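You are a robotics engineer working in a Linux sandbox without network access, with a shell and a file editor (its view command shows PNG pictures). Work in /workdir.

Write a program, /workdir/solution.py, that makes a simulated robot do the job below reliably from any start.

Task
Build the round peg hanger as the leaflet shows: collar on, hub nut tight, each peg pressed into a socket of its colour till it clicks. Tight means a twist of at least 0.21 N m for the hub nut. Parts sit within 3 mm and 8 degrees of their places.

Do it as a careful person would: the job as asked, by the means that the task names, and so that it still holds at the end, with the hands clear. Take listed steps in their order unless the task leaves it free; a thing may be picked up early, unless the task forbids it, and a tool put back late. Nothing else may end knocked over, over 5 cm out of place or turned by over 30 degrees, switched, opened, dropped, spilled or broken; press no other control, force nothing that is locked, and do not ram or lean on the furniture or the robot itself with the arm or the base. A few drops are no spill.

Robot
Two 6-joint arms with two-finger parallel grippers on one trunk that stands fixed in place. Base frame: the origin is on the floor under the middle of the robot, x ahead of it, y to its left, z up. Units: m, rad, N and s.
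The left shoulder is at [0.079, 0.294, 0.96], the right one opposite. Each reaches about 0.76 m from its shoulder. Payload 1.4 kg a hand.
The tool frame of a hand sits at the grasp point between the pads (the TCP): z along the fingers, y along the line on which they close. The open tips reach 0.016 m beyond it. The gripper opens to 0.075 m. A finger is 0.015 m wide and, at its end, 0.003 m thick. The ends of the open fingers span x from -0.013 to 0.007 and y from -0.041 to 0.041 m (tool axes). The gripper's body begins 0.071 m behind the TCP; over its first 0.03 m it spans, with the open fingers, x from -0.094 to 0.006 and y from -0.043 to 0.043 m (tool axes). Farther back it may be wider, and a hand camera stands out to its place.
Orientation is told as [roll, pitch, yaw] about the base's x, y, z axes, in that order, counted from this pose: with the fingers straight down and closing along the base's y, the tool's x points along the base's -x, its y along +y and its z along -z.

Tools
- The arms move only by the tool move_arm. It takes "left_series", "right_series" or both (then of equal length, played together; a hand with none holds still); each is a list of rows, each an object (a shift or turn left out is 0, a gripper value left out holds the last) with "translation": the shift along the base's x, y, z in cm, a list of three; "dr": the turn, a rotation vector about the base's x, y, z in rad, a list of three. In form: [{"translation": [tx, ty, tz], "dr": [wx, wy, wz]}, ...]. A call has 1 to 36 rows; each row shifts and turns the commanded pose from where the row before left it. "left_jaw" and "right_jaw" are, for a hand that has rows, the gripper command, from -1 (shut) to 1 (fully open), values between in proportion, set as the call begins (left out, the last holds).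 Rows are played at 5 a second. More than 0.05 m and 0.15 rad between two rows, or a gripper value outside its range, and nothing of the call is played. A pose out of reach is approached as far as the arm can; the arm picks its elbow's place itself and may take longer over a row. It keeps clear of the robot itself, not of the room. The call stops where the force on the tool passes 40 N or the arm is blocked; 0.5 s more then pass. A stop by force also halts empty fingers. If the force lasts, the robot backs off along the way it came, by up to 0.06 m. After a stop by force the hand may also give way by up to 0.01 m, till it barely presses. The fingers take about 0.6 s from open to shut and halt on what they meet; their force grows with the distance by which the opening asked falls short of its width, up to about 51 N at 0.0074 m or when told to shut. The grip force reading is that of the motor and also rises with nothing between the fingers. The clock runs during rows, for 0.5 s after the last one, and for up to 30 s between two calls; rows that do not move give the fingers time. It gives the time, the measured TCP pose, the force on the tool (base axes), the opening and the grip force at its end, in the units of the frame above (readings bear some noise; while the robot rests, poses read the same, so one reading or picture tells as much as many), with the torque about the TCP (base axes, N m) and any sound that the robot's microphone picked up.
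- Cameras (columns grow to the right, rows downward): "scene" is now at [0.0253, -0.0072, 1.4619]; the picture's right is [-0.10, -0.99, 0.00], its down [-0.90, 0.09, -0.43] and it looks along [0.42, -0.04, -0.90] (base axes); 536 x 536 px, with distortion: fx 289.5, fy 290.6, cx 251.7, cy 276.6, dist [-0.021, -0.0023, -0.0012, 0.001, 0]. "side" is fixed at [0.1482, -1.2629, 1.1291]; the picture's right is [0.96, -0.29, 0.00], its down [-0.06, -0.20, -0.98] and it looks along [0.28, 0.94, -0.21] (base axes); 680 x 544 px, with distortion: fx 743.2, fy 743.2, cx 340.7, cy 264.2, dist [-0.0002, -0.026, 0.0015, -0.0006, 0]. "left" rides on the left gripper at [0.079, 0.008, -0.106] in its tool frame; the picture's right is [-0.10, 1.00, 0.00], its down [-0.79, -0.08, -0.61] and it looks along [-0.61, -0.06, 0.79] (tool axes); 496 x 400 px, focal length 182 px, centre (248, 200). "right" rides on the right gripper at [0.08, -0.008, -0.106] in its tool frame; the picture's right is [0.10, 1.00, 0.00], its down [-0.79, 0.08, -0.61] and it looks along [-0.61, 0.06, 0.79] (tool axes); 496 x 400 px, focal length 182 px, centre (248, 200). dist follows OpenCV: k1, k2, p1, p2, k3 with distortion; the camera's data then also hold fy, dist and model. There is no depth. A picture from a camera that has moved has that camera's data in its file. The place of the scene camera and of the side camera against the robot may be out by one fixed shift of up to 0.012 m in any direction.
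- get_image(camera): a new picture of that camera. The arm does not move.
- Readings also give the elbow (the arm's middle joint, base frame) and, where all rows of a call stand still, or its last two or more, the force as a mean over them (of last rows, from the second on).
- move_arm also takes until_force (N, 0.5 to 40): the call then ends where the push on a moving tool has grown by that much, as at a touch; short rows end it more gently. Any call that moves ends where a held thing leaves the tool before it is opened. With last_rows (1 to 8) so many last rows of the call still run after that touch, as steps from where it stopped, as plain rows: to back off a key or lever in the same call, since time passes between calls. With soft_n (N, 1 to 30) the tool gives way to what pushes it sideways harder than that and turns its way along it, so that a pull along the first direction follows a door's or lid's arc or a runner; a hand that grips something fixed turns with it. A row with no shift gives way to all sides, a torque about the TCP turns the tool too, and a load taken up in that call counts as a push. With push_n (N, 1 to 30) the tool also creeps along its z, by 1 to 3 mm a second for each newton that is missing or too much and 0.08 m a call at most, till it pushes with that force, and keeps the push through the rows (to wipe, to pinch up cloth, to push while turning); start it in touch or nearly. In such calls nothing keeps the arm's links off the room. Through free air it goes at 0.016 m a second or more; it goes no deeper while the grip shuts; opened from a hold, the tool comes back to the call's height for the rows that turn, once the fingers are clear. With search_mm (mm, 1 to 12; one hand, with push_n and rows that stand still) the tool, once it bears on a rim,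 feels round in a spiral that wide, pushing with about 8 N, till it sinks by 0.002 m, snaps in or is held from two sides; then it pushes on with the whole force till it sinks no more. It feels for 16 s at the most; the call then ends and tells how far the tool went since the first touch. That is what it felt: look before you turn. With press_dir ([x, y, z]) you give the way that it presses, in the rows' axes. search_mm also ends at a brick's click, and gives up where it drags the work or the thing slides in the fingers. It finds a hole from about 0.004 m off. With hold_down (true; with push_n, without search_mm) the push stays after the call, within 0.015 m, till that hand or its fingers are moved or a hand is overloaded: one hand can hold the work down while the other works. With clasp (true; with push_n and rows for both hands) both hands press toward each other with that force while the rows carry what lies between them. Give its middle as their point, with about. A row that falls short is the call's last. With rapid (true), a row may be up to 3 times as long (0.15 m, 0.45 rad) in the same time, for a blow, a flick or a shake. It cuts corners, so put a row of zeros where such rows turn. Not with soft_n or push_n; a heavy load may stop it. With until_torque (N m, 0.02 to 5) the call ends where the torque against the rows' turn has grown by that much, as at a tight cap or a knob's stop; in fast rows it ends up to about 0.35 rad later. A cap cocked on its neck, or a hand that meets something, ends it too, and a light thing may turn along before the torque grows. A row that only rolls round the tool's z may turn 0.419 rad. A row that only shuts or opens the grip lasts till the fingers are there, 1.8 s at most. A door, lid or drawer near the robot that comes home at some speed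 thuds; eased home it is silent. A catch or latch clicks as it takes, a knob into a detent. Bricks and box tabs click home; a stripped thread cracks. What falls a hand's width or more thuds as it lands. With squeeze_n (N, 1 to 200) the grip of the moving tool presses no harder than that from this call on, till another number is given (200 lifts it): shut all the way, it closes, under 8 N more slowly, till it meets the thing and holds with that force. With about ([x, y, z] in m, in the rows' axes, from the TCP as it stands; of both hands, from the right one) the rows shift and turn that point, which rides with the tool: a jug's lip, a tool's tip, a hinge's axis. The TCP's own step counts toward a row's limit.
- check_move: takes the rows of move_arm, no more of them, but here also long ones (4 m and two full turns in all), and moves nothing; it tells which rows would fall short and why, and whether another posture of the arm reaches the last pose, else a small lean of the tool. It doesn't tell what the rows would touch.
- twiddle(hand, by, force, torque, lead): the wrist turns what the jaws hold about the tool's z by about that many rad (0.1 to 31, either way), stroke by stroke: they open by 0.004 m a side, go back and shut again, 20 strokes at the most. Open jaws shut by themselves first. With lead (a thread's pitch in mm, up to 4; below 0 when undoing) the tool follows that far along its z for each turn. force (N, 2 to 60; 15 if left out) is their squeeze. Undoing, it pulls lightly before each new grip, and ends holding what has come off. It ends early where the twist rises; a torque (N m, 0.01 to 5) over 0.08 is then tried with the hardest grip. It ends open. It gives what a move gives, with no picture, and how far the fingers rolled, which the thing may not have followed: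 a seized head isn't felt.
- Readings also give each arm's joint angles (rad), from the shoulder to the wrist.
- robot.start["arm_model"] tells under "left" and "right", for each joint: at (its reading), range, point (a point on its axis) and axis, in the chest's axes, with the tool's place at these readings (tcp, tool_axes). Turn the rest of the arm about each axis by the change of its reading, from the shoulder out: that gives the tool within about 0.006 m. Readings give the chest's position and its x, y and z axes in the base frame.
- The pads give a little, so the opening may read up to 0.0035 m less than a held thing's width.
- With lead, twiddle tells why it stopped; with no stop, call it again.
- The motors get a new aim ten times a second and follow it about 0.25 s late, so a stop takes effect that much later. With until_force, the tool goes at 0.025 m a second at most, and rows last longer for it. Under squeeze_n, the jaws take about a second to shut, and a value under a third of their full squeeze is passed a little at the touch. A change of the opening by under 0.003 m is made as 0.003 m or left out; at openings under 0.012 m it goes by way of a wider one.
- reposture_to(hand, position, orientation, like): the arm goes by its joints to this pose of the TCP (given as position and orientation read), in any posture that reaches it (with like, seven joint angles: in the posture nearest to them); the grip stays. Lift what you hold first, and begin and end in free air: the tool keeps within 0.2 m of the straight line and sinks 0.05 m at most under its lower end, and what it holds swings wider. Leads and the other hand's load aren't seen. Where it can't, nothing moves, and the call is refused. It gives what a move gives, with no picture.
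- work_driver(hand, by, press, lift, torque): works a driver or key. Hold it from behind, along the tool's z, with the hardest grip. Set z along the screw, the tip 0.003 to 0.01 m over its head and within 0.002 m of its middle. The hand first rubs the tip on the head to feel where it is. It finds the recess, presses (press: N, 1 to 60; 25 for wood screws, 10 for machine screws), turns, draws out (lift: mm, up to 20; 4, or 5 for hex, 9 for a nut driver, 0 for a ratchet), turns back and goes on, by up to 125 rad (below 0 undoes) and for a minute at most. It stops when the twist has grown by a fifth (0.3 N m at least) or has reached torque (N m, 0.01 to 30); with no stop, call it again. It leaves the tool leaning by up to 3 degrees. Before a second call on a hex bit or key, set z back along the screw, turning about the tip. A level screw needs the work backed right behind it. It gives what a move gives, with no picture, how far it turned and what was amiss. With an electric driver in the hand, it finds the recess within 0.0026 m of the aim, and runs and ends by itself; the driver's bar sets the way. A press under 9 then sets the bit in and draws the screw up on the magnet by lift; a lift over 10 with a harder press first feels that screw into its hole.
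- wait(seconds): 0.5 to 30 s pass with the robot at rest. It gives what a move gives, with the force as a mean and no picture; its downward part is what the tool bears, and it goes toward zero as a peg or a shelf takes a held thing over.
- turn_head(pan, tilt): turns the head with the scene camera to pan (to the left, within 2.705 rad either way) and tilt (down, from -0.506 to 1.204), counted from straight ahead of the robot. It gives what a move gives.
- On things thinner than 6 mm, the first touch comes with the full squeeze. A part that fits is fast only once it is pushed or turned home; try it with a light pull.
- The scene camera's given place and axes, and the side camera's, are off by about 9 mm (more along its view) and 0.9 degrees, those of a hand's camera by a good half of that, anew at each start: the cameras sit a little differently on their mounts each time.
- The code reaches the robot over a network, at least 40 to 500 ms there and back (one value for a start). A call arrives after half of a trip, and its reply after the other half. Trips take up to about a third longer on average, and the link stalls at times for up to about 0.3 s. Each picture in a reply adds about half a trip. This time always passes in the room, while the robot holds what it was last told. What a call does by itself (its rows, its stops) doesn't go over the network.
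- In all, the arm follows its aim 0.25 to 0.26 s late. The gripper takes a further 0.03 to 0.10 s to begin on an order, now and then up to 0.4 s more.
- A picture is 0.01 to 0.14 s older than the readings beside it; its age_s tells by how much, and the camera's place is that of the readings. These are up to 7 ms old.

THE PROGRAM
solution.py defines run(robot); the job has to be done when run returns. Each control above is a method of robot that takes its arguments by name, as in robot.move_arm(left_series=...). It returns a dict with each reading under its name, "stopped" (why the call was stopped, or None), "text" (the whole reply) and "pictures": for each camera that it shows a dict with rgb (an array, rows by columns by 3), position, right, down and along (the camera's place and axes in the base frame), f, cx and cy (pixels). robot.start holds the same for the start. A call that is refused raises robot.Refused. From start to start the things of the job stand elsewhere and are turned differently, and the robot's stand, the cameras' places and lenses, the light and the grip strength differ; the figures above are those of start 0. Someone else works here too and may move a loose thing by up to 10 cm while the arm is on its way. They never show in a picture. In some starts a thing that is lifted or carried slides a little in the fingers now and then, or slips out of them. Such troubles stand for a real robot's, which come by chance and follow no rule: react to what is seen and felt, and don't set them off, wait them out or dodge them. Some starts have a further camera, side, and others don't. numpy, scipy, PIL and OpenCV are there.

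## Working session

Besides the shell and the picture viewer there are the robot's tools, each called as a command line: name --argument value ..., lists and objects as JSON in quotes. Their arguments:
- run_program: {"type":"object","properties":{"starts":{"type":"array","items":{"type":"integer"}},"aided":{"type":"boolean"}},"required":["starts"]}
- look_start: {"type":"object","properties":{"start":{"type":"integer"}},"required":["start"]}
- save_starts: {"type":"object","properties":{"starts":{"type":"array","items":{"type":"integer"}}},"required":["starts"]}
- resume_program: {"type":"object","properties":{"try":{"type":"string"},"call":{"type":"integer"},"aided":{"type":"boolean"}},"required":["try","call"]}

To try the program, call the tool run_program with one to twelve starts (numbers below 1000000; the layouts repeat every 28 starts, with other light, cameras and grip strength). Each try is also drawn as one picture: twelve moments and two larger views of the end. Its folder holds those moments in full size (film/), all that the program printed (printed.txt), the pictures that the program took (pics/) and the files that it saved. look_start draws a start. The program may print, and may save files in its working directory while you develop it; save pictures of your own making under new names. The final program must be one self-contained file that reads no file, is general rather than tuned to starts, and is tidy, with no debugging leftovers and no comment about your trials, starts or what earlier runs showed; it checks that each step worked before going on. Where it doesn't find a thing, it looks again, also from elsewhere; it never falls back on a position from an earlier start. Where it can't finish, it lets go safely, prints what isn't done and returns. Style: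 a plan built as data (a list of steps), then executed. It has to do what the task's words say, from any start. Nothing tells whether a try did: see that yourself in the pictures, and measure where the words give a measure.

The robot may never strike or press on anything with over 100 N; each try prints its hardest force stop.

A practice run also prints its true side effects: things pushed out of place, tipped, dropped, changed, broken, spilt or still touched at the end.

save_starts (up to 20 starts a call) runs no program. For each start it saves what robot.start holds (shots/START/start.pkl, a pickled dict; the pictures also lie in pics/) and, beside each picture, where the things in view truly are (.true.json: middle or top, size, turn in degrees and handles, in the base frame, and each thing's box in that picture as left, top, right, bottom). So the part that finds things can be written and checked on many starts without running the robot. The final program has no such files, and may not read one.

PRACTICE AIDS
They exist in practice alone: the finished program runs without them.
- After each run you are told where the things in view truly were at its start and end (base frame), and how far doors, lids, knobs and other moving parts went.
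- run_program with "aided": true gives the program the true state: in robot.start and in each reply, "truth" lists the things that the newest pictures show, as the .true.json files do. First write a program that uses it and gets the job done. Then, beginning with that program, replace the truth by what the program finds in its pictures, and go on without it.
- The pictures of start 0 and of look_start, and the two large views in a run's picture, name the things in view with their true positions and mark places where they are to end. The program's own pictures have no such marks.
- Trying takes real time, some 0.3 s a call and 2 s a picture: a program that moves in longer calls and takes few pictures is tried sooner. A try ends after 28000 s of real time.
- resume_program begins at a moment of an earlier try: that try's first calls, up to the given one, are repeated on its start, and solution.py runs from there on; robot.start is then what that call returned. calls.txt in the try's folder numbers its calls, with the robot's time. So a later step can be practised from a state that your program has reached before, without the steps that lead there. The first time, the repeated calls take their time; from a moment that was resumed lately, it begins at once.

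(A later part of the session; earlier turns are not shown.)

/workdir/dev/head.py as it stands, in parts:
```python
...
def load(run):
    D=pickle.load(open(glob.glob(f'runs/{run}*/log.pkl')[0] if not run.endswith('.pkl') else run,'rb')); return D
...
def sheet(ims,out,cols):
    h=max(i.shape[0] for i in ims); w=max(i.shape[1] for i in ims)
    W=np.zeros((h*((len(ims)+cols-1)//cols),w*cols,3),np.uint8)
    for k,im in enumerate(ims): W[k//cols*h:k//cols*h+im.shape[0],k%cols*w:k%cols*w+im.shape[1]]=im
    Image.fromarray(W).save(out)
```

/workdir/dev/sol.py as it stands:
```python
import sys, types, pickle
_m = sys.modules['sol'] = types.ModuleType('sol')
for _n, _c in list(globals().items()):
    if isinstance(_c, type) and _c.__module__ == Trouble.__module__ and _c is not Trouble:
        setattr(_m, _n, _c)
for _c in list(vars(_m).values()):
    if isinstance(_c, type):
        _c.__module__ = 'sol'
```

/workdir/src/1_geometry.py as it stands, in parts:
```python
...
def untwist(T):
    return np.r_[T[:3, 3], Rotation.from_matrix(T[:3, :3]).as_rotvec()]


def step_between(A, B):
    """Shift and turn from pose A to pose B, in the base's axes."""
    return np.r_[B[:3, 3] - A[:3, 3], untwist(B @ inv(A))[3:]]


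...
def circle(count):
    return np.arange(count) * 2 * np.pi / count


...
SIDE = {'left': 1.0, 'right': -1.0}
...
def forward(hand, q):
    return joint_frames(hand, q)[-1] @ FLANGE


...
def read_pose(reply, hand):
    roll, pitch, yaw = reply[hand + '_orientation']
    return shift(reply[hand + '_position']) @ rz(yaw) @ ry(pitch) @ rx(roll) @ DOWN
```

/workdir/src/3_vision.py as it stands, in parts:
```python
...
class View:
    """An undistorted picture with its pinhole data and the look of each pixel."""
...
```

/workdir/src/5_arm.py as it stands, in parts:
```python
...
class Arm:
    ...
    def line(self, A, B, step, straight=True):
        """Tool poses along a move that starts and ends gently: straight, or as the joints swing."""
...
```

```bash
cd /workdir && cat src/4_work.py src/6_plan.py src/debug.py dev/head.py; cat build.sh off.sh
```

```text
# ---------------------------------------------------------------- what is where

FREE, FLAT = [0.03] * 3 + [0.1] * 3, np.array([1, 1, 1e-3, 1e-3, 1e-3, 1])
WIDE_REACHES, CLOSE_REACHES = (8, 6, 4, 2.5, 2, 2), (4, 3, 2, 2)
SEARCH = grid(spread(0.19, 0.004), spread(0.52, 0.004), [0.005]).reshape(len(spread(0.19, 0.004)), -1, 3)


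def floor_at(P):
    """The height of the mat or the table under points of the bench."""
    return np.where((np.abs(P[..., 0]) < MAT_X + 0.002) & (np.abs(P[..., 1]) < MAT_Y + 0.002), 0, TABLE_Z)


def at_rest(shape, turned, spot):
    """The pose of a part that is let down with its middle over a spot of the bench."""
    T = shift([*spot[:2], 0]) @ turned @ shift(-shape.middle)
    P = apply(T, np.vstack([points for _, points in shape.solids(np.zeros(3), False)]))
    return up((floor_at(P) - P[:, 2]).max()) @ T


class Part:
    """A part, what it is on (the bench, the wheel, an arm, or None while that isn't known) and its pose there.

    It is sunk while it is in a hole or on the stud, has a seat once that is its own, and is done once it is home there.
    """

    def __init__(self, kind, on=None, pose=None):
        self.kind, self.shape, self.done = kind, SHAPES[kind], False
        self.put(on, pose, sunk=on is not None)

    def put(self, on, pose=None, sunk=False, seat=None):
        self.on, self.pose, self.sunk, self.seat = on, pose, sunk, seat

    def play(self):
        """How far its pose may be out."""
        if isinstance(self.shape, Ring):
            return [1e-6, 1e-6, 0.002, 1e-6, 1e-6, 1e-6] if self.sunk else [0.003] * 3 + [0.05, 0.05, 1e-6]
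        return [0.001, 0.001, 0.002, 0.03, 0.03, 0.1] if self.sunk else [0.002] * 3 + [0.04] * 3


class Sight:
    """A picture and the poses fitted to it: the bench in the camera's frame, the wheel on the bench, and some parts."""

    def __init__(self, work, view, bench, parts=(), arm=None):
        self.work, self.view, self.parts, self.arm = work, view, list(parts), arm
        self.poses = [bench, work.wheel] + [part.pose for part in parts]
        self.found = self.sought = np.zeros(len(self.poses))

    def scene(self, poses):
        wheel = poses[0] @ poses[1]
        holders = {'bench': (poses[0], [0]), 'wheel': (wheel, [0, 1])}
        if self.arm:
            holders[self.arm] = (self.arm.mount, [])
        frames = [poses[0], wheel] + [holders[part.on][0] @ pose for part, pose in zip(self.parts, poses[2:])]
        standing, held = [((solids, wheel, [0, 1]), solids[0][1][-1, 2]) for solids in STUD], []
        for part in self.work.parts:
            if part.on in holders:
                T, blocks = holders[part.on]
                if part in self.parts:
                    block = 2 + self.parts.index(part)
                    T, blocks = frames[block], blocks + [block]
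                else:
                    T = T @ part.pose
                thing = (part.shape.solids(inv(T)[:3, 3], part.sunk), T, blocks)
                (held if part.on is self.arm else standing).append((thing, part.pose[2, 3] + part.shape.top))
        eye, to_bench = inv(poses[0])[:3, 3], inv(poses[0])
        standing.sort(key=lambda entry: 0.05 * entry[1] - norm((to_bench @ entry[0][1])[:2, 3] - eye[:2]))
        things = [(BENCH, poses[0], [0]), (WHEEL, wheel, [0, 1])] + [thing for thing, _ in standing + held]
        if self.arm:
            things += [(finger_solids(self.arm.width), self.arm.mount, []), (HAND_BODY, self.arm.mount, [])]
        return things, frames

    def tool(self):
        """Where the picture puts the tool, in the base frame."""
        return self.work.bench @ inv(self.poses[0]) @ self.arm.mount

    def paint(self):
        return Painting(self.view, self.scene(self.poses)[0])

    def balance(self):
        self.view.balance(self.paint().materials() == CODE['mat'])

    def fit(self, reaches, wheel=0.002):
        sigmas = [FREE, FLAT * [wheel, wheel, wheel, 1e-3, 1e-3, 10 * wheel]] + [part.play() for part in self.parts]
        self.poses, self.found, self.sought = fit_poses(self.view, self.scene, self.poses, sigmas, reaches)

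    def support(self, *blocks):
        """The share of their edges that the picture bears out."""
        return self.found[list(blocks)].sum() / (self.sought[list(blocks)].sum() + 3)

    def sound(self):
        """Whether the picture bears out the bench and the wheel, as far as it shows them."""
        return self.support(0, 1) > 0.55 and all(self.support(b) > 0.4 or self.sought[b] < 80 for b in (0, 1))

    def match(self, block, frame, stages):
        return match_colours(self.view, self.scene(self.poses)[0], block, self.poses[0] @ up(0.005), frame, stages)

    def seek_camera(self):
        """Turns the camera till the model's colours lie on the picture's."""
        step = 3 / self.view.f
        stages = [grid([0], [0], [0], spread(0.15, step), spread(0.15, step), spread(0.1, 0.05)),
                  grid([0], [0], [0], spread(step, step / 2), spread(step, step / 2), spread(0.024, 0.012))]
        self.poses[0] = self.match(0, np.eye(4), stages) @ self.poses[0]

    def seek_wheel(self, distance):
        """Shifts and turns the wheel till its colours lie on the picture's."""
        stages = [planar(distance, 0.006, [0]), planar(0.004, 0.002, spread(np.pi / 2, 0.03))]
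        self.poses[1] = self.poses[1] @ self.match(1, self.poses[0] @ self.poses[1], stages)

    def seek_slide(self):
        """Slides and turns the held part between the fingers till its outline lies on the picture's."""
        for twists in (grid(spread(0.012, 0.002), [0], spread(0.012, 0.002), [0], spread(0.5, 0.04), [0]),
                       grid(spread(0.003, 0.001), [0], spread(0.003, 0.001), [0], spread(0.1, 0.02), [0])):
            self.poses[2] = match_outline(self.view, self.scene(self.poses)[0], 2, self.arm.mount, twists)[0] @ self.poses[2]

    def make_out(self, shape, guesses, reach):
        """The pose on the bench, near one of the guesses, at which a loose part fits the picture best, and how well (0 to 1)."""
        bench = self.poses[0]
        view = self.view.window(apply(bench @ guesses[0], shape.middle), shape.surround + reach + 0.01)
        fingers = [(finger_solids(self.arm.width), self.arm.mount, [])]

        def scene(poses):
            T = bench @ poses[0]
            return [(shape.solids(inv(T)[:3, 3], False), T, [0])] + fingers, [T @ shift(shape.middle)]

        def slid(T, twists):
            move, clear = match_outline(view, scene([T])[0], 0, bench, twists)
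            return move @ T, clear

        def fitted(T):
            middle = shift(shape.middle)
            (T,), found, sought = fit_poses(view, lambda poses: scene([poses[0] @ inv(middle)]), [T @ middle],
                                            [[0.003] * 3 + [0.25, 0.25, 0.1 if isinstance(shape, Peg) else 1e-6]], (3, 2, 2))
            return T @ inv(middle), slid(T @ inv(middle), np.zeros((1, 6)))[1] * found[0] / (sought[0] + 3)
        tries = sorted((slid(T, planar(reach, 0.0012, [0])) for T in guesses), key=lambda tried: -tried[1])
        return max((fitted(T) for T, _ in tries[:8]), key=lambda tried: tried[1])

    def stand_out(self, material):
        """For each pixel, how far it leans toward a material more than the bare top does, and whether the model has it bare."""
        red, yellow, bright = np.moveaxis(self.view.look, -1, 0)
        tint = np.hypot(red, yellow)
        toward = {'black': -bright, 'white': bright, 'orange': np.maximum(red, 0), 'red': np.maximum(red, 0),
                  'yellow': np.maximum(yellow, 0), 'blue': np.maximum(-yellow, 0)}[material].copy()
        painting = self.paint()
        materials = painting.materials()
        mat, table = materials == CODE['mat'], painting.solid[::2, ::2] == 1
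        for top, sampled in ((mat, mat), (~mat, table)):
            toward[top] -= np.median(toward[sampled]) if sampled.any() else 0
        if material in ('black', 'white'):
            toward = np.minimum(toward, toward * ramp(tint, 0.09, 0.05))
        bare = mat | table | (painting.solid[::2, ::2] == 0)
        return toward.astype(np.float32), cv2.erode(bare.astype(np.float32), np.ones((3, 3)))

    def contrast(self, kind):
        """For each place of the search grid, how much it looks more like a part of this kind than all around it."""
        shape = SHAPES[kind]
        toward, bare = self.stand_out(shape.material)
        P = apply(self.poses[0], SEARCH.reshape(-1, 3))
        across = np.cross(P, [0, 1, 0])
        axes = np.stack([across, np.cross(P, across)], 1)
        axes /= norm(axes, axis=2, keepdims=True)

        def around(radius, count):
            points = P[:, None] + radius * apply(rz(circle(count)), [1, 0, 0])[:, :2] @ axes
            uv = np.where(points[..., 2:] > NEAR, self.view.pixels(points), -9)
            return sample(toward, uv), sample(bare, uv) > 0.5
        (inner, bare_inner), (outer, bare_outer) = around(shape.core, 8), around(shape.surround, 12)
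        inside = (inner * bare_inner).sum(1) / np.maximum(bare_inner.sum(1), 1)
        outside = np.sort(np.where(bare_outer, outer, -9), 1)[:, -3:].mean(1)
        score = np.where((bare_inner.sum(1) > 2) & (bare_outer.sum(1) > 4), inside - outside, 0) * np.sqrt(bare_inner.mean(1))
        return cv2.GaussianBlur(score.reshape(SEARCH.shape[:2]), (0, 0), 0.7)


def likely_spots(sights, kind):
    """Places on the bench where a part of this kind may lie, the likeliest first."""
    score = sum((sight.contrast(kind) for sight in sights), np.zeros(SEARCH.shape[:2]))
    peaks = (score == cv2.dilate(score, np.ones((15, 15)))) & (score > 0.015)
    likely_spots.scores = np.sort(score[peaks])[::-1]  # DEV
    return SEARCH[peaks][np.argsort(-score[peaks])]


class Work:
    """The bench (mat and racks) in the base frame, the wheel on it, and the parts."""

    def __init__(self):
        self.bench, self.wheel = shift([0.45, 0, 0.75]), np.eye(4)
        self.parts = [Part('collar'), Part('nut')]

    def frame(self, on):
        return self.bench if on == 'bench' else self.bench @ self.wheel if on == 'wheel' else on.tool()

    def where(self, part):
        return self.frame(part.on) @ part.pose

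    def find_bench(self, view):
        """Finds the wheel and the mat in a picture of the head's camera."""
        sight = Sight(self, view, inv(view.told) @ self.bench)
        sight.poses[0] = sight.poses[0] @ sight.match(1, sight.poses[0], [planar(0.3, 0.008, [0]), planar(0.008, 0.002, [0])])
        sight.poses[0] = sight.poses[0] @ sight.match(0, sight.poses[0], [planar(0, 1, spread(0.8, 0.02))])
        sight.balance()
        sight.seek_wheel(0.012)
        sight.fit((5, 4, 3, 2, 2, 2), wheel=0.01)
        sight.balance()
        return sight

    def read_racks(self, sight):
        """Lists the pegs in the racks by their colours."""
        eye = inv(sight.poses[0])[:3, 3]
        order = np.argsort(-norm(RACK_HOLES[:, :2, 3] - eye[:2], axis=1))
        painting = Painting(sight.view, [(SHAPES['red'].body[3:], sight.poses[0] @ RACK_HOLES[i], [i]) for i in order])
        for i, hole in enumerate(RACK_HOLES):
            look = sight.view.look[painting.moved_by(i)]
            shares = [0.15] + [likeness(look, colour).sum() / (len(look) + 5) for colour in COLOURS[1:]]
            self.parts.append(Part(COLOURS[np.argmax(shares)], 'bench', hole))


# ---------------------------------------------------------------- choosing how to hold a part

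TILTS = np.radians(np.r_[-180:-50:10, -50:70:5, 70:180:10])
BASE_PLATE, COLUMN_RADIUS = np.array([0.166, 0.434, 0.861]), 0.07
BACKDROP_X = 0.178


def hold_at(height, face, tilt, pad):
    """The tool's pose in a part's frame, with a point of the pads on the part's axis."""
    return up(height) @ rz(face) @ ry(-np.asarray(tilt)) @ DOWN @ shift(-pad)


def holds_of(shape):
    """The ways to hold a part, and how awkward each one is in itself."""
    pad, face, tilt = grid(range(len(shape.pads)), shape.faces, TILTS).T
    return (hold_at(shape.grip_z, face, tilt, shape.pads[pad.astype(int)]),
            np.minimum(0.5 * ((tilt - shape.easy_tilt) / 0.6) ** 2, 3) + (face != 0) + 4 * pad)


def pinch(margin, least, wanted):
    """A cost that is nothing with a wide margin, 1 with the least one and endless beyond."""
    return np.where(margin < least, np.inf, ramp(margin, wanted, least) ** 2)


class Room:
    """What a hand has to keep clear of."""

    def __init__(self, work, without=None):
        self.bench = work.bench
        balls = [apply(work.bench, BENCH_BALLS), apply(work.frame('wheel'), WHEEL_BALLS)]
        balls += [apply(work.where(part), part.shape.balls) for part in work.parts if part.on in ('bench', 'wheel') and part is not without]
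        self.balls = cKDTree(np.vstack(balls))

    def gaps(self, points):
        """For points in the base frame, the gap to the things around and the one to the top below."""
        P = apply(inv(self.bench), points)
        x, _, z = np.moveaxis(P, -1, 0)
        things = self.balls.query(points, distance_upper_bound=0.04)[0] - BALL
        backdrop = np.maximum(BACKDROP_X - x, (z - 0.06 - 1.5 * (x - BACKDROP_X)) / 1.8)
        return np.minimum(things, backdrop), z - floor_at(P)

    def cost(self, arm, T, opening, force=0.0, rise=0.03):
        """How tight it is for an arm to stand at each of these tool poses, to press there and to rise from there."""
        shape, T = T.shape[:-2], T.reshape(-1, 4, 4)
        q, spare = arm.motors(T)
        cost = (pinch(np.minimum(spare, arm.motors(up(rise) @ T)[1]), 0.003, 0.04)
                + pinch(np.minimum(q - LOW, HIGH - q).min(1), 0.1, 0.35))
        ok = np.flatnonzero(cost < np.inf)
        hand = hand_points(opening)
        pressing = q[ok] + arm.give(q[ok], force, np.array([0, 0, 0.03]))
        P = apply(forward(arm.hand, pressing), hand)
        plate = (np.abs(P) - BASE_PLATE).max(2)
        column = np.maximum(norm(P[..., :2] - arm_base(arm.hand)[:2], axis=2) - COLUMN_RADIUS, P[..., 2] - 1.1)
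        cost[ok] += pinch(np.minimum(plate, column).min(1), 0.002, 0.02) + pinch(np.minimum(pressing - LOW, HIGH - pressing).min(1), 0.03, 0.1)
        ok = np.flatnonzero(cost < np.inf)
        things, floor = self.gaps(apply(T[ok], hand))
        tips = hand[:, 2] > -0.02
        cost[ok] += (2 * pinch(np.minimum(things, np.where(tips, 1, floor - 0.005)).min(1), 0.003, 0.018)
                     + pinch(floor.min(1), 0.0005, 0.003))
        for failed in arm.failed_at:
            cost += 3 * ramp(norm(apply(T, hand[::9]) - apply(failed, hand[::9]), axis=2).mean(1), 0.04, 0.01)
        return cost.reshape(shape)

    def best_spins(self, arm, shape, places, holds, force=0.0):
        """For each place of a part and each hold: the least cost over the turns that leave the part alike, and that turn."""
        cost = self.cost(arm, np.array(places)[:, None, None] @ shape.spins[:, None] @ holds, shape.opening, force)
        return cost.min(1), shape.spins[cost.argmin(1)]


import pickle, copy, time, sys
np.set_printoptions(precision=1, suppress=True, linewidth=250)
DBG = dict(calls=0, t=0.0, pics=0, sights=[], moves=[], lines=[], t0=time.time())


def note(*a):
    DBG['lines'].append('%3d %5.0f ' % (DBG['calls'], DBG['t']) + ' '.join(str(x) for x in a))


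def keep(sight):
    view, sight.view = sight.view, None
    DBG['sights'].append((DBG['calls'], view.number, pickle.dumps(sight)))
    sight.view = view


def _state(self):
    return {k: v for k, v in self.__dict__.items() if k not in ('robot', 'reply', 'sights')}


Arm.__getstate__ = _state
Job.__getstate__ = _state
_view_init = View.__init__


def _init(self, picture):
    _view_init(self, picture)
    self.number = picture.get('number')


View.__init__ = _init
DBG['pictures'] = {}


class Spy:
    def __init__(self, robot):
        self._r, self.start, self.Refused = robot, robot.start, robot.Refused

    def __getattr__(self, name):
        def call(**k):
            DBG['calls'] += 1
            r = getattr(self._r, name)(**k)
            DBG['t'] = r.get('t', DBG['t'])
            for p in (r.get('pictures') or {}).values():
                p['number'] = DBG['calls']
                DBG['pictures'][DBG['calls']] = {**{a: b for a, b in p.items() if a != 'rgb'}, 'png': cv2.imencode('.png', np.ascontiguousarray(p['rgb']))[1]}
            if 'truth' in r:
                DBG.setdefault('truth', {})[DBG['calls']] = r['truth']
            extra = {a: b for a, b in r.items() if a not in self.start and 'mean force' not in a and a != 'taken' and 'allow a turn' not in a and a not in ('truth',)}
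            if extra and name != 'check_move':
                note('reply', name, extra)
            return r
        return call


_play = Arm.play


def _logged(self, aims, opening=None):
    q0, a0 = self.q.copy(), self.aim.copy()
    try:
        _play(self, aims, opening)
    finally:
        DBG['moves'].append(dict(call=DBG['calls'], hand=self.hand, q0=q0, a0=a0, aims=np.array(aims), q=self.q.copy(), width=self.width, who=sys._getframe(1).f_code.co_name,
                                 force=self.reply[self.hand + '_wrist_force'], torque=self.reply[self.hand + '_ft_torque'], t=self.reply['t']))


Arm.play = _logged
_run = run


def run(robot):
    try:
        _run(Spy(robot))
    finally:
        open('notes.txt', 'w').write('\n'.join(DBG['lines']) + '\n')
        pickle.dump({k: v for k, v in DBG.items()}, open('log.pkl', 'wb'))
        print('calls', DBG['calls'], 'sim s', DBG['t'], 'real s', round(time.time() - DBG['t0']))
import pickle,json,time,glob,sys
from PIL import Image
np.set_printoptions(precision=2,suppress=True,linewidth=220)
C=json.load(open('dev/centres.json'))
def truth(s):
    T={}
    for f in glob.glob(f'shots/{s}/pics/*.true.json'):
        d=json.load(open(f))
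        for t in (d if isinstance(d,list) else d.get('things',d)):
            if 'hub' in t['name']: T[t['name'][4:]]=np.array(t['centre'])
    return T
COL=[dict(r='red',b='blue',w='white',y='yellow')[c] for c in 'yyyrrrybbbrbwwwwww']
def centre(s): return np.array([C[str(s%28)][0]-.005,C[str(s%28)][1],.748])
def note(*a): print(*a)
def keep(s): pass
def load(run):
    D=pickle.load(open(glob.glob(f'runs/{run}*/log.pkl')[0] if not run.endswith('.pkl') else run,'rb')); return D
def picture(D,n):
    p=dict(D['pictures'][n]); p['rgb']=cv2.imdecode(p['png'],1); return p
def sights(D):
    out=[]
    for call,n,s in D['sights']:
        s=pickle.loads(s); s.number=n
        for p in s.work.parts: p.shape=SHAPES[p.kind]
        if n in D['pictures']:
            s.view=View(picture(D,n)); s.balance()
            out.append(s)
    return out
def draw(s,scale=2,crop=None,edges=True):
    im=cv2.resize(np.clip(s.view.rgb,0,255).astype(np.uint8),None,fx=scale,fy=scale,interpolation=cv2.INTER_CUBIC)
    if edges:
        P,n,i,o,ow=s.paint().edges(2.5)
        for u,v in (s.view.pixels(P)+.5)*scale-.5: im[int(round(v)),int(round(u))]=(255,0,255)
    if crop is not None:
        l,t,r,b=[int(c*scale) for c in crop]; im=im[max(t,0):b,max(l,0):r]
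    return im
def sheet(ims,out,cols):
    h=max(i.shape[0] for i in ims); w=max(i.shape[1] for i in ims)
    W=np.zeros((h*((len(ims)+cols-1)//cols),w*cols,3),np.uint8)
    for k,im in enumerate(ims): W[k//cols*h:k//cols*h+im.shape[0],k%cols*w:k%cols*w+im.shape[1]]=im
    Image.fromarray(W).save(out)
#!/bin/bash
# build.sh [extra files]: dev build;  build.sh final: the tidy file
cd /workdir
if [ "$1" = final ]; then cat src/[1-9]_*.py | grep -v '# DEV$' > solution.py
else cat src/[1-9]_*.py "$@" dev/sol.py src/debug.py > solution.py; fi
python3 -m py_compile solution.py && wc -l solution.py
#!/bin/bash
# off.sh test.py [args]: run a test offline with the sources
cd /workdir; f=$1; shift
cat src/[1-9]_*.py dev/sol.py dev/head.py $f > v/_off_$$.py; python3 v/_off_$$.py "$@"; rm v/_off_$$.py
```

```bash
cd /workdir && cat > v/m1.py <<'EOF'
D=load('018_start57'); M=D['moves']
np.set_printoptions(precision=1,suppress=True,linewidth=250,formatter={'float':lambda x:'%6.1f'%x})
print(len(M))
n=0
for m in M:
    if m['hand']=='right' and m['who'] in('glide',) and 300<m['call']<345 :
        a=m['aims'][-1]
        print('%3d n%2d'%(m['call'],len(m['aims'])),'da',np.clip((a-m['a0'])*1000,-99,99),'dq',np.clip((m['q']-m['q0'])*1000,-99,99),'lead',(a-m['q'])*1000)
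EOF
./off.sh v/m1.py; grep -n "^3[0-4][0-9] " runs/018_start57/notes.txt | cut -c1-170 | grep -v nudge | head -40
```

```text
592
326 n14 da [  99.0   99.0   99.0  -99.0   12.5   44.8] dq [  99.0   99.0   99.0  -99.0   11.1   34.1] lead [  -0.4   22.2   -4.9   -2.9    8.9   12.3]
328 n 3 da [  -7.2   64.7   87.9  -99.0  -16.0    9.7] dq [  -4.4   66.0   83.2  -99.0   -5.3   12.7] lead [  -3.2   21.9   -5.8    0.6   -3.0    8.8]
330 n 2 da [  -4.6   36.2   43.0  -78.1   -0.5  -18.0] dq [  -3.4   43.4   34.9  -71.5   -1.9   -5.3] lead [  -3.4   16.3   -2.3   -2.4   -3.3   -5.1]
331 n 1 da [   0.0    0.0    0.0  -11.0    0.0    0.0] dq [  -0.5   -0.7    4.0  -10.3    0.9    0.2] lead [  -2.9   17.0   -6.4   -3.1   -4.3   -5.3]
332 n 1 da [   0.0    0.0    0.0   -6.1    0.7   -1.3] dq [   0.5    0.5   -0.7   -3.0   -1.8   -0.6] lead [  -3.4   16.5   -5.7   -6.2   -1.8   -6.0]
333 n 1 da [   0.0    0.0    0.0   -1.5    0.0   -1.8] dq [   0.3   -0.5    0.7   -4.9   -0.5   -9.0] lead [  -3.7   17.0   -6.3   -2.8   -1.3    1.2]
336 n 3 da [  -0.0  -57.4  -39.4   75.8    0.0    0.0] dq [   1.3  -34.9  -26.1   60.5   -2.0    0.2] lead [  -2.7   -5.5  -22.1   14.6   -1.3   -1.6]
337 n12 da [  99.0  -99.0   94.4   99.0  -99.0  -99.0] dq [  99.0  -99.0   66.9   99.0  -99.0  -99.0] lead [   2.1   -7.3    5.3   -8.7   -5.7   -2.4]
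339 n 5 da [ -12.9   99.0   99.0  -99.0   44.9   35.7] dq [  -2.3   99.0   99.0  -99.0   20.1   12.1] lead [  -8.2   18.3   -0.9   -8.4   18.5   19.8]
341 n 1 da [   1.8   23.1    0.0  -21.5   -2.9    0.9] dq [  -0.6   23.0    6.1  -26.9    2.7    9.8] lead [  -6.2   18.3   -9.1   -1.2   12.3   11.3]
342 n 1 da [   0.0   -0.0    0.0   -4.9    0.0    5.2] dq [  -0.7    2.6    1.3   -1.4   -1.0    0.4] lead [  -5.4   15.7  -10.4   -4.7   13.3   16.1]
344 n 1 da [  -6.1    0.0    0.0   -7.6    0.0   28.3] dq [  -1.7   -0.5   -1.4   -3.8    0.7   29.2] lead [  -9.7   16.1  -11.0   -6.3   11.7   15.5]
284:301 421 look 0 [681 774 47] [748 956 70] jump [ 2.4 0.3 -3.5] wheel [ -4.5 -1.1 -48.9] [ 0.2 -2.1 -0.3 -21.2 -19. 18.8]
285:303 423 look 0 [520 893 50] [ 605 1151 76] jump [0.6 1.4 0.8] wheel [ -4.5 -1.3 -48.7] [ 0.2 -0.3 -0. -7.7 -9.3 5.3]
286:303 423 miss [-0.9 -2.5 -8.6] [ 6.2 12.4 -10. ]
289:306 425 look 0 [479 905 45] [ 573 1167 69] jump [-0.2 0.4 -0.5] wheel [ -4.6 -1.2 -48.7] [-0.1 0.5 0.2 7.2 1.7 3.1]
290:306 425 miss [ 2.2 -1.7 3.3] [-12.3 0.4 -13. ]
293:309 427 look 0 [472 922 41] [ 568 1168 68] jump [-0. -0.2 -0.5] wheel [ -4.6 -1.3 -48.9] [ 0.1 -0.1 0.1 -2.4 -7.3 5. ]
294:309 427 miss [ 0.2 -0. 3.7] [-7.6 13.7 -5.1]
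297:312 429 look 0 [491 911 35] [ 580 1166 66] jump [-0.2 0.1 0.1] wheel [ -4.6 -1.3 -48.6] [-0. -0.2 0.1 -7.7 -5.2 6.9]
298:312 429 slide 0.5072463768115942 0.524390243902439 [ -2.6 0.3 3. 1.8 168.7 12.6]
299:312 429 miss [ 0.1 -0.1 3.6] [-2.5 18.8 -3. ]
302:315 431 look 0 [485 909 33] [ 569 1165 66] jump [-0.1 -0.1 0. ] wheel [ -4.6 -1.3 -48.4] [-0.1 0.2 0. 4.7 -1.5 3.5]
303:315 431 slide 0.4782608695652174 0.36363636363636365 [ 9. -0.2 5.1 -7.6 -236.1 -7.7]
304:315 431 miss [ 0.1 -0.2 3.5] [-7.1 20.5 -6. ]
307:318 435 press 12.0 [-0.2, -0.2, 13.3] [-0.6 -0.3 -0. ]
308:319 435 look 0 [449 887 44] [ 537 1171 68] jump [ 0.6 -0.8 3.4] wheel [ -4.6 -1.3 -48.8] [-0.4 0.5 1. 10.4 31.3 1.6]
309:319 435 pressed [0.5 0.7 4.4]
310:320 436 reply move_arm {'heard': 'snap'}
311:320 436 press 18.0 snap [0.8, 0.1, 15.3] [1.7 1.1 2.7]
312:321 436 look 0 [451 884 40] [ 540 1165 60] jump [2.6 0.6 3.8] wheel [ -4.6 -1.3 -48.8] [ 1.2 0.5 1.4 12.8 15.5 -5.9]
313:324 439 look 0 [533 870 44] [ 631 1097 73] jump [-1. -0.8 -1.1] wheel [ -4.6 -1.2 -48.8] [ 0.3 0.2 1.4 -8.4 10.2 3.1]
314:324 439 seat white 15 high 1.4 support 0.58
315:324 439 == white peg
316:324 439 way white right cost 0.3 [ 85. -222. 12.] to wheel 18 tilt 20 hold [-2.8 0. 59. ]
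317:327 448 look 0 [460 356] [513 445] jump [0. 0.4 1.3] wheel [ -4.1 -0.8 -50.9]
318:329 450 look 0 [629 384] [705 449] jump [ 0.6 2.4 -0.5] wheel [ -4. -1. -50.5]
322:334 455 grip width 16.4 [ -0.2 -0.1 -1.6 -0.2 4.6 -10.7]
323:335 455 look 0 [651 348 50] [708 419 74] jump [ 0.2 0.3 -0.4] wheel [ -4.2 -1.2 -49.1] [ 0.9 -0.4 0.7 -16.5 -16.2 -15.4]
324:338 460 look 0 [651 750 44] [721 942 64] jump [-0.8 -2.7 -0.6] wheel [ -4.4 -0.9 -49.1] [ 0.5 -0.4 0.9 -16.8 -9.9 -20.3]
325:340 461 look 0 [525 966 34] [ 630 1202 67] jump [0.7 0.3 0.4] wheel [ -4.4 -1. -49.8] [ 0.2 0.2 0.3 1.6 -13.8 -18.4]
326:340 461 slide 0.4857142857142857 0.5272727272727272 [ 9.5 1.3 4.9 27.6 -243.3 -3.4]
327:340 461 miss [ 1.6 0.2 -6.9] [ 7. 11.8 24. ]
330:343 463 look 0 [484 946 25] [ 586 1177 69] jump [-0.2 0.5 -0.1] wheel [ -4.3 -0.9 -50.5] [-0.6 2.7 0.1 28.9 15.6 1.3]
331:343 463 slide 0.3472222222222222 0.43548387096774194 [ -0.1 -0.1 0.8 1.4 -16.6 -2.2]
332:343 463 miss [ 2.1 -2.8 2.9] [-19.9 -7.7 12.3]
335:346 465 look 0 [486 887 19] [ 577 1168 65] jump [-0.2 0.5 0.1] wheel [ -4.4 -0.9 -50.4] [-0.4 0.1 -0.1 -1.9 6.6 3.9]
336:346 465 slide 0.27941176470588236 0.325 [ 25.4 1.2 0.4 21.9 -314.5 3.1]
337:346 465 miss [ 0.5 -0.7 2.8] [-12.5 -3.6 -20.3]
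340:349 468 look 0 [485 922 23] [ 574 1168 67] jump [ 0.2 -0.2 -0.2] wheel [ -4.4 -1. -50.4] [-0. 0.4 0. 10.8 2.8 0.2]
341:349 468 slide 0.32857142857142857 0.4418604651162791 [ 24. 1.1 1.2 19.7 -312. 1.2]
342:349 468 miss [ 0.3 -0.9 3.5] [-26.8 -8.4 -33.3]
```

```bash
cd /workdir; python3 -c "import matplotlib; print(matplotlib.__version__)"
```

```text
  File "<string>", line 1, in <module>
    import matplotlib; print(matplotlib.__version__)
    ^^^^^^^^^^^^^^^^^
ModuleNotFoundError: No module named 'matplotlib'
```

```bash
cd /workdir && cat >> dev/head.py <<'EOF'
def scatter(sets,xr,yr,title='',size=330,step=10,ystep=None):
    im=np.full((size,size,3),255,np.uint8)
    f=lambda x,y:(int((x-xr[0])/(xr[1]-xr[0])*size),int(size-(y-yr[0])/(yr[1]-yr[0])*size))
    ystep=ystep or step
    for x in np.arange(np.ceil(xr[0]/step),xr[1]/step)*step: cv2.line(im,f(x,yr[0]),f(x,yr[1]),(120,)*3 if abs(x)<1e-9 else (225,)*3)
    for y in np.arange(np.ceil(yr[0]/ystep),yr[1]/ystep)*ystep: cv2.line(im,f(xr[0],y),f(xr[1],y),(120,)*3 if abs(y)<1e-9 else (225,)*3)
    for (xs,ys),c in zip(sets,[(220,0,0),(0,0,220),(0,150,0),(200,120,0),(150,0,150),(0,150,150)]*3):
        for x,y in zip(xs,ys): cv2.circle(im,f(x,y),1,c,-1)
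    cv2.putText(im,title,(4,14),0,.45,(0,0,0)); cv2.rectangle(im,(0,0),(size-1,size-1),(0,0,0))
    return im
EOF
cat > v/m2.py <<'EOF'
ims=[]
R=[load('018_start57')['moves'],load('018_start69')['moves']]
for j in range(6):
    sets=[]
    for M in R:
      for h in ('left','right'):
        m=[m for m in M if m['hand']==h and m['who']=='glide' and len(m['aims'])==1]
        sets.append(([1000*(k['aims'][-1]-k['q0'])[j] for k in m],[1000*(k['q']-k['q0'])[j] for k in m]))
    ims.append(scatter(sets,(-40,40),(-25,25),'J%d x=aim-q0 y=dq'%(j+1),size=380))
sheet(ims,'v/m2.png',3)
EOF
./off.sh v/m2.py
```

```text
(no output)
```

View /workdir/v/m2.png

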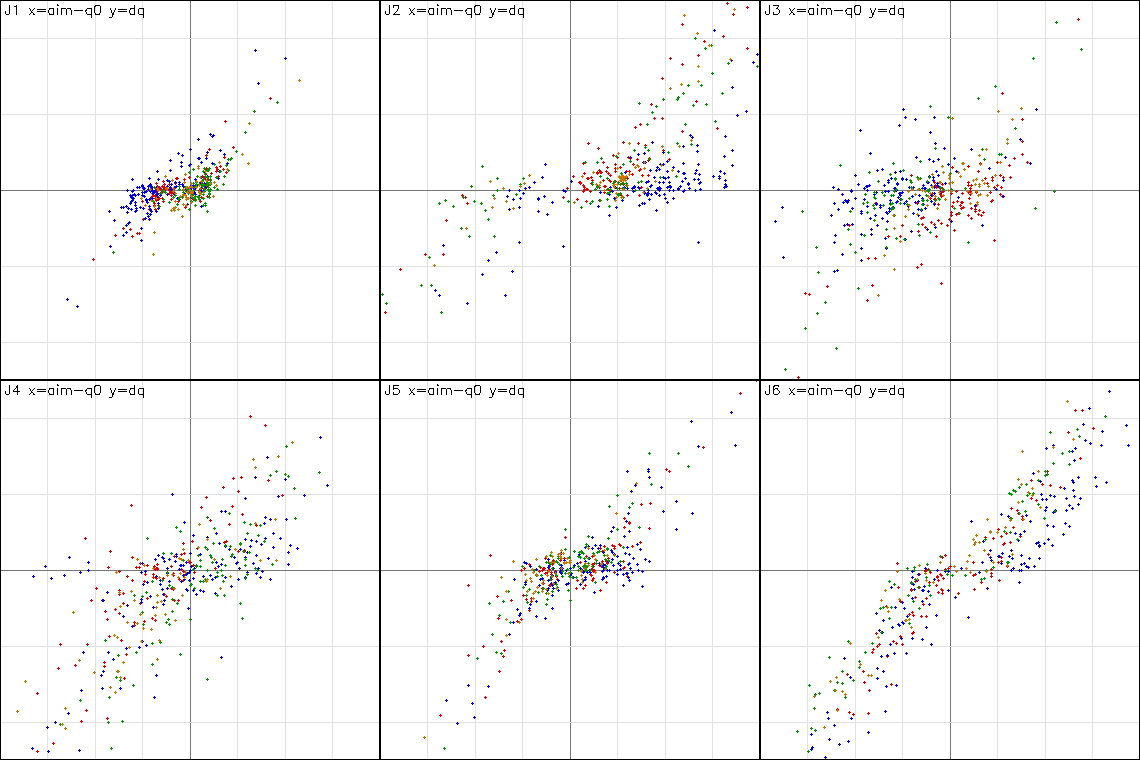

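```bash
cd /workdir && cat > v/m3.py <<'EOF'
for run in ('018_start57','018_start69'):
    D=load(run); M=D['moves']
    d=[];e=[];dd=[];ee=[]
    for a,b in zip(M,M[1:]):
        if a['hand']==b['hand'] and b['call']-a['call']==2 and a['who']=='glide' and (a['call']+1) in D['pictures']:
            x=step_between(forward(a['hand'],a['q']),forward(a['hand'],b['q0']))
            (d if len(a['aims'])==1 else e).append(np.r_[x,b['q0']-a['q']]*1000)
    print(len(d),np.median(np.abs(d),0)*1.48); print(len(e),np.median(np.abs(e),0)*1.48)
    g=[np.r_[step_between(forward(m['hand'],m['q0']),forward(m['hand'],m['q'])),m['q']-m['q0']]*1000 for m in M if m['who']=='grip']
    print(len(g),np.median(np.abs(g),0)*1.48)
p=D['pictures'][list(D['pictures'])[20]]; print({k:v for k,v in p.items() if k!='png'})
EOF
./off.sh v/m3.py; python3 - <<'EOF'
import pickle
s=pickle.load(open('/workdir/shots/3/start.pkl','rb'))
for k in ('left_position','left_orientation','left_joint angles','left_elbow'): print(k,s[k])
print(s['pictures']['left']['position'],s['pictures']['left']['right'])
print(s['arm_model']['left'])
EOF
```

```text
106 [0.55 0.31 0.45 0.74 0.83 1.02 0.61 1.96 4.02 2.69 0.81 1.33]
114 [0.65 0.32 0.57 0.7  0.98 1.06 1.03 1.79 3.32 2.74 0.97 1.68]
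38 [0.3  0.3  0.37 1.16 0.64 1.85 0.84 1.54 2.   2.42 1.13 1.9 ]
76 [0.33 0.39 0.3  2.07 1.17 0.65 0.77 0.99 1.84 1.75 1.99 1.12]
114 [0.37 0.41 0.35 1.8  1.04 0.73 0.69 1.57 2.91 2.95 1.52 1.07]
28 [0.74 0.6  0.34 2.14 2.78 1.54 1.19 2.17 3.2  3.82 1.33 2.25]
{'position': array([ 0.37, -0.19,  0.99]), 'right': array([-0.54,  0.84, -0.03]), 'down': array([0.62, 0.41, 0.67]), 'along': array([ 0.57,  0.34, -0.74]), 'f': 181.9, 'cx': 248.0, 'cy': 200.0, 'age_s': 0.048, 'number': 54}
left_position [0.297, 0.2602, 0.9921]
left_orientation [0.0, -0.004, 0.002]
left_joint angles [0.141, 0.042, 0.0, 1.735, 1.363, 1.571, 0.141]
left_elbow [0.0901, 0.296, 1.224]
[0.2168 0.2676 1.0977] [9.660e-02 9.954e-01 1.000e-04]
{'at': [0.1412, 0.04136, 0.0, 1.73416, 1.3624, 1.57149, 0.14207], 'range': [[-2.58309, 3.01942], [-1.53589, 2.05949], [0.0, 0.0], [0.03491, 3.05433], [-1.53589, 1.53589], [0.03491, 3.10669], [-2.05949, 2.05949]], 'point': [[0.06, 0.3, -0.0409], [0.0798, 0.2972, 0.0], [0.0798, 0.2972, 0.0], [0.0906, 0.2956, 0.2638], [0.3402, 0.2601, 0.2727], [0.3796, 0.2546, 0.1988], [0.3406, 0.2601, 0.1634]], 'axis': [[0.0, 0.0, -1.0], [0.1408, 0.99, 0.0], [0.0, 0.0, 0.0], [0.1408, 0.99, 0.0], [0.1408, 0.99, 0.0], [0.99, -0.1408, 0.0036], [-0.0036, -0.0003, 1.0]], 'slides': [False, False, False, False, False, False, False], 'tcp': [0.2971, 0.2601, 0.0322], 'tool_axes': [[-1.0, -0.0009, -0.0036], [-0.0009, 1.0, 0.0002], [0.0036, 0.0003, -1.0]]}
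```

```bash
cd /workdir && cat > v/m3.py <<'EOF'
for run in ('018_start57','018_start69'):
  D=load(run); M=D['moves']
  for h in SIDE:
    d=[];g=[]
    for a,b in zip(M,M[1:]):
        if a['hand']==b['hand']==h and b['call']-a['call']==2 and a['who']=='glide' and (a['call']+1) in D['pictures']:
            d.append(untwist(inv(forward(h,a['q']))@forward(h,b['q0']))*1000)
        if a['hand']==b['hand']==h and b['call']-a['call']==1 and b['who']=='grip':
            g.append(untwist(inv(forward(h,a['q']))@forward(h,b['q']))*1000)
    for d in (d,g):
        m=np.median(d,0); print(run,h,len(d),'median',m,'mad',np.median(np.abs(d-m),0)*1.48)
T=[]
for s in range(28):
    S=pickle.load(open(f'shots/{s}/start.pkl','rb'))
    am=S['arm_model']['left']
    T0=np.eye(4); T0[:3,:3]=np.array(am['tool_axes']).T; T0[:3,3]=np.array(am['tcp'])+S['chest position']
    q=np.array(am['at'])[[0,1,3,4,5,6]]; 
    T.append(np.r_[untwist(inv(read_pose(S,'left'))@View(S['pictures']['left']).told)*1000, untwist(inv(read_pose(S,'left'))@T0)*1000])
print(np.array(T)[:6]); print(np.std(T,0))
EOF
./off.sh v/m3.py
```

```text
018_start57 left 97 median [ 0.18  0.11 -0.16 -0.44 -0.12 -1.06] mad [0.31 0.23 0.22 0.94 0.97 0.66]
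018_start57 left 7 median [-0.3   0.    0.07 -0.   -1.   -0.05] mad [0.23 0.26 0.21 0.35 1.5  0.9 ]
018_start57 right 123 median [ 0.56 -0.07  0.3  -0.6  -0.34  0.25] mad [0.29 0.2  0.2  0.84 0.83 0.65]
018_start57 right 20 median [ 0.05 -0.   -0.02  0.    0.    0.  ] mad [0.09 0.32 0.04 1.84 0.78 4.27]
018_start69 left 109 median [ 0.18 -0.29 -0.01  1.24  0.51 -0.54] mad [0.25 0.17 0.19 0.79 0.7  0.9 ]
018_start69 left 3 median [ 0.73 -0.1   0.6  -0.67 -0.98  2.61] mad [0.93 0.59 1.08 2.8  1.41 1.32]
018_start69 right 81 median [ 0.01  0.25 -0.34  0.37  0.17 -0.35] mad [0.25 0.37 0.23 1.02 1.01 0.87]
018_start69 right 15 median [ 0.19 -0.37  0.19  1.97  0.09 -0.03] mad [0.53 0.61 0.54 2.92 2.94 2.2 ]
[[  79.86    7.18 -105.68 -496.96 -546.72 1599.61    0.1    -0.      0.2    -0.31    0.11   -0.52]
 [  79.26    7.92 -105.61 -497.18 -547.82 1602.04   -0.2    -0.3     0.1     0.4    -0.9     1.11]
 [  79.49    7.46 -105.99 -497.57 -547.38 1601.57   -0.2     0.1     0.     -1.1     0.5    -0.39]
 [  79.76    7.56 -105.92 -495.39 -547.38 1602.7    -0.1     0.1     0.     -0.24    0.4     1.1 ]
 [  78.96    7.77 -105.58 -495.79 -546.65 1601.32   -0.2    -0.1    -0.1    -0.49    0.4     1.21]
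 [  79.09    7.54 -105.65 -495.3  -547.13 1600.9    -0.      0.1    -0.2     0.      0.5     0.09]]
[0.3  0.27 0.18 1.27 1.07 1.05 0.13 0.12 0.17 0.49 0.56 0.69]
```

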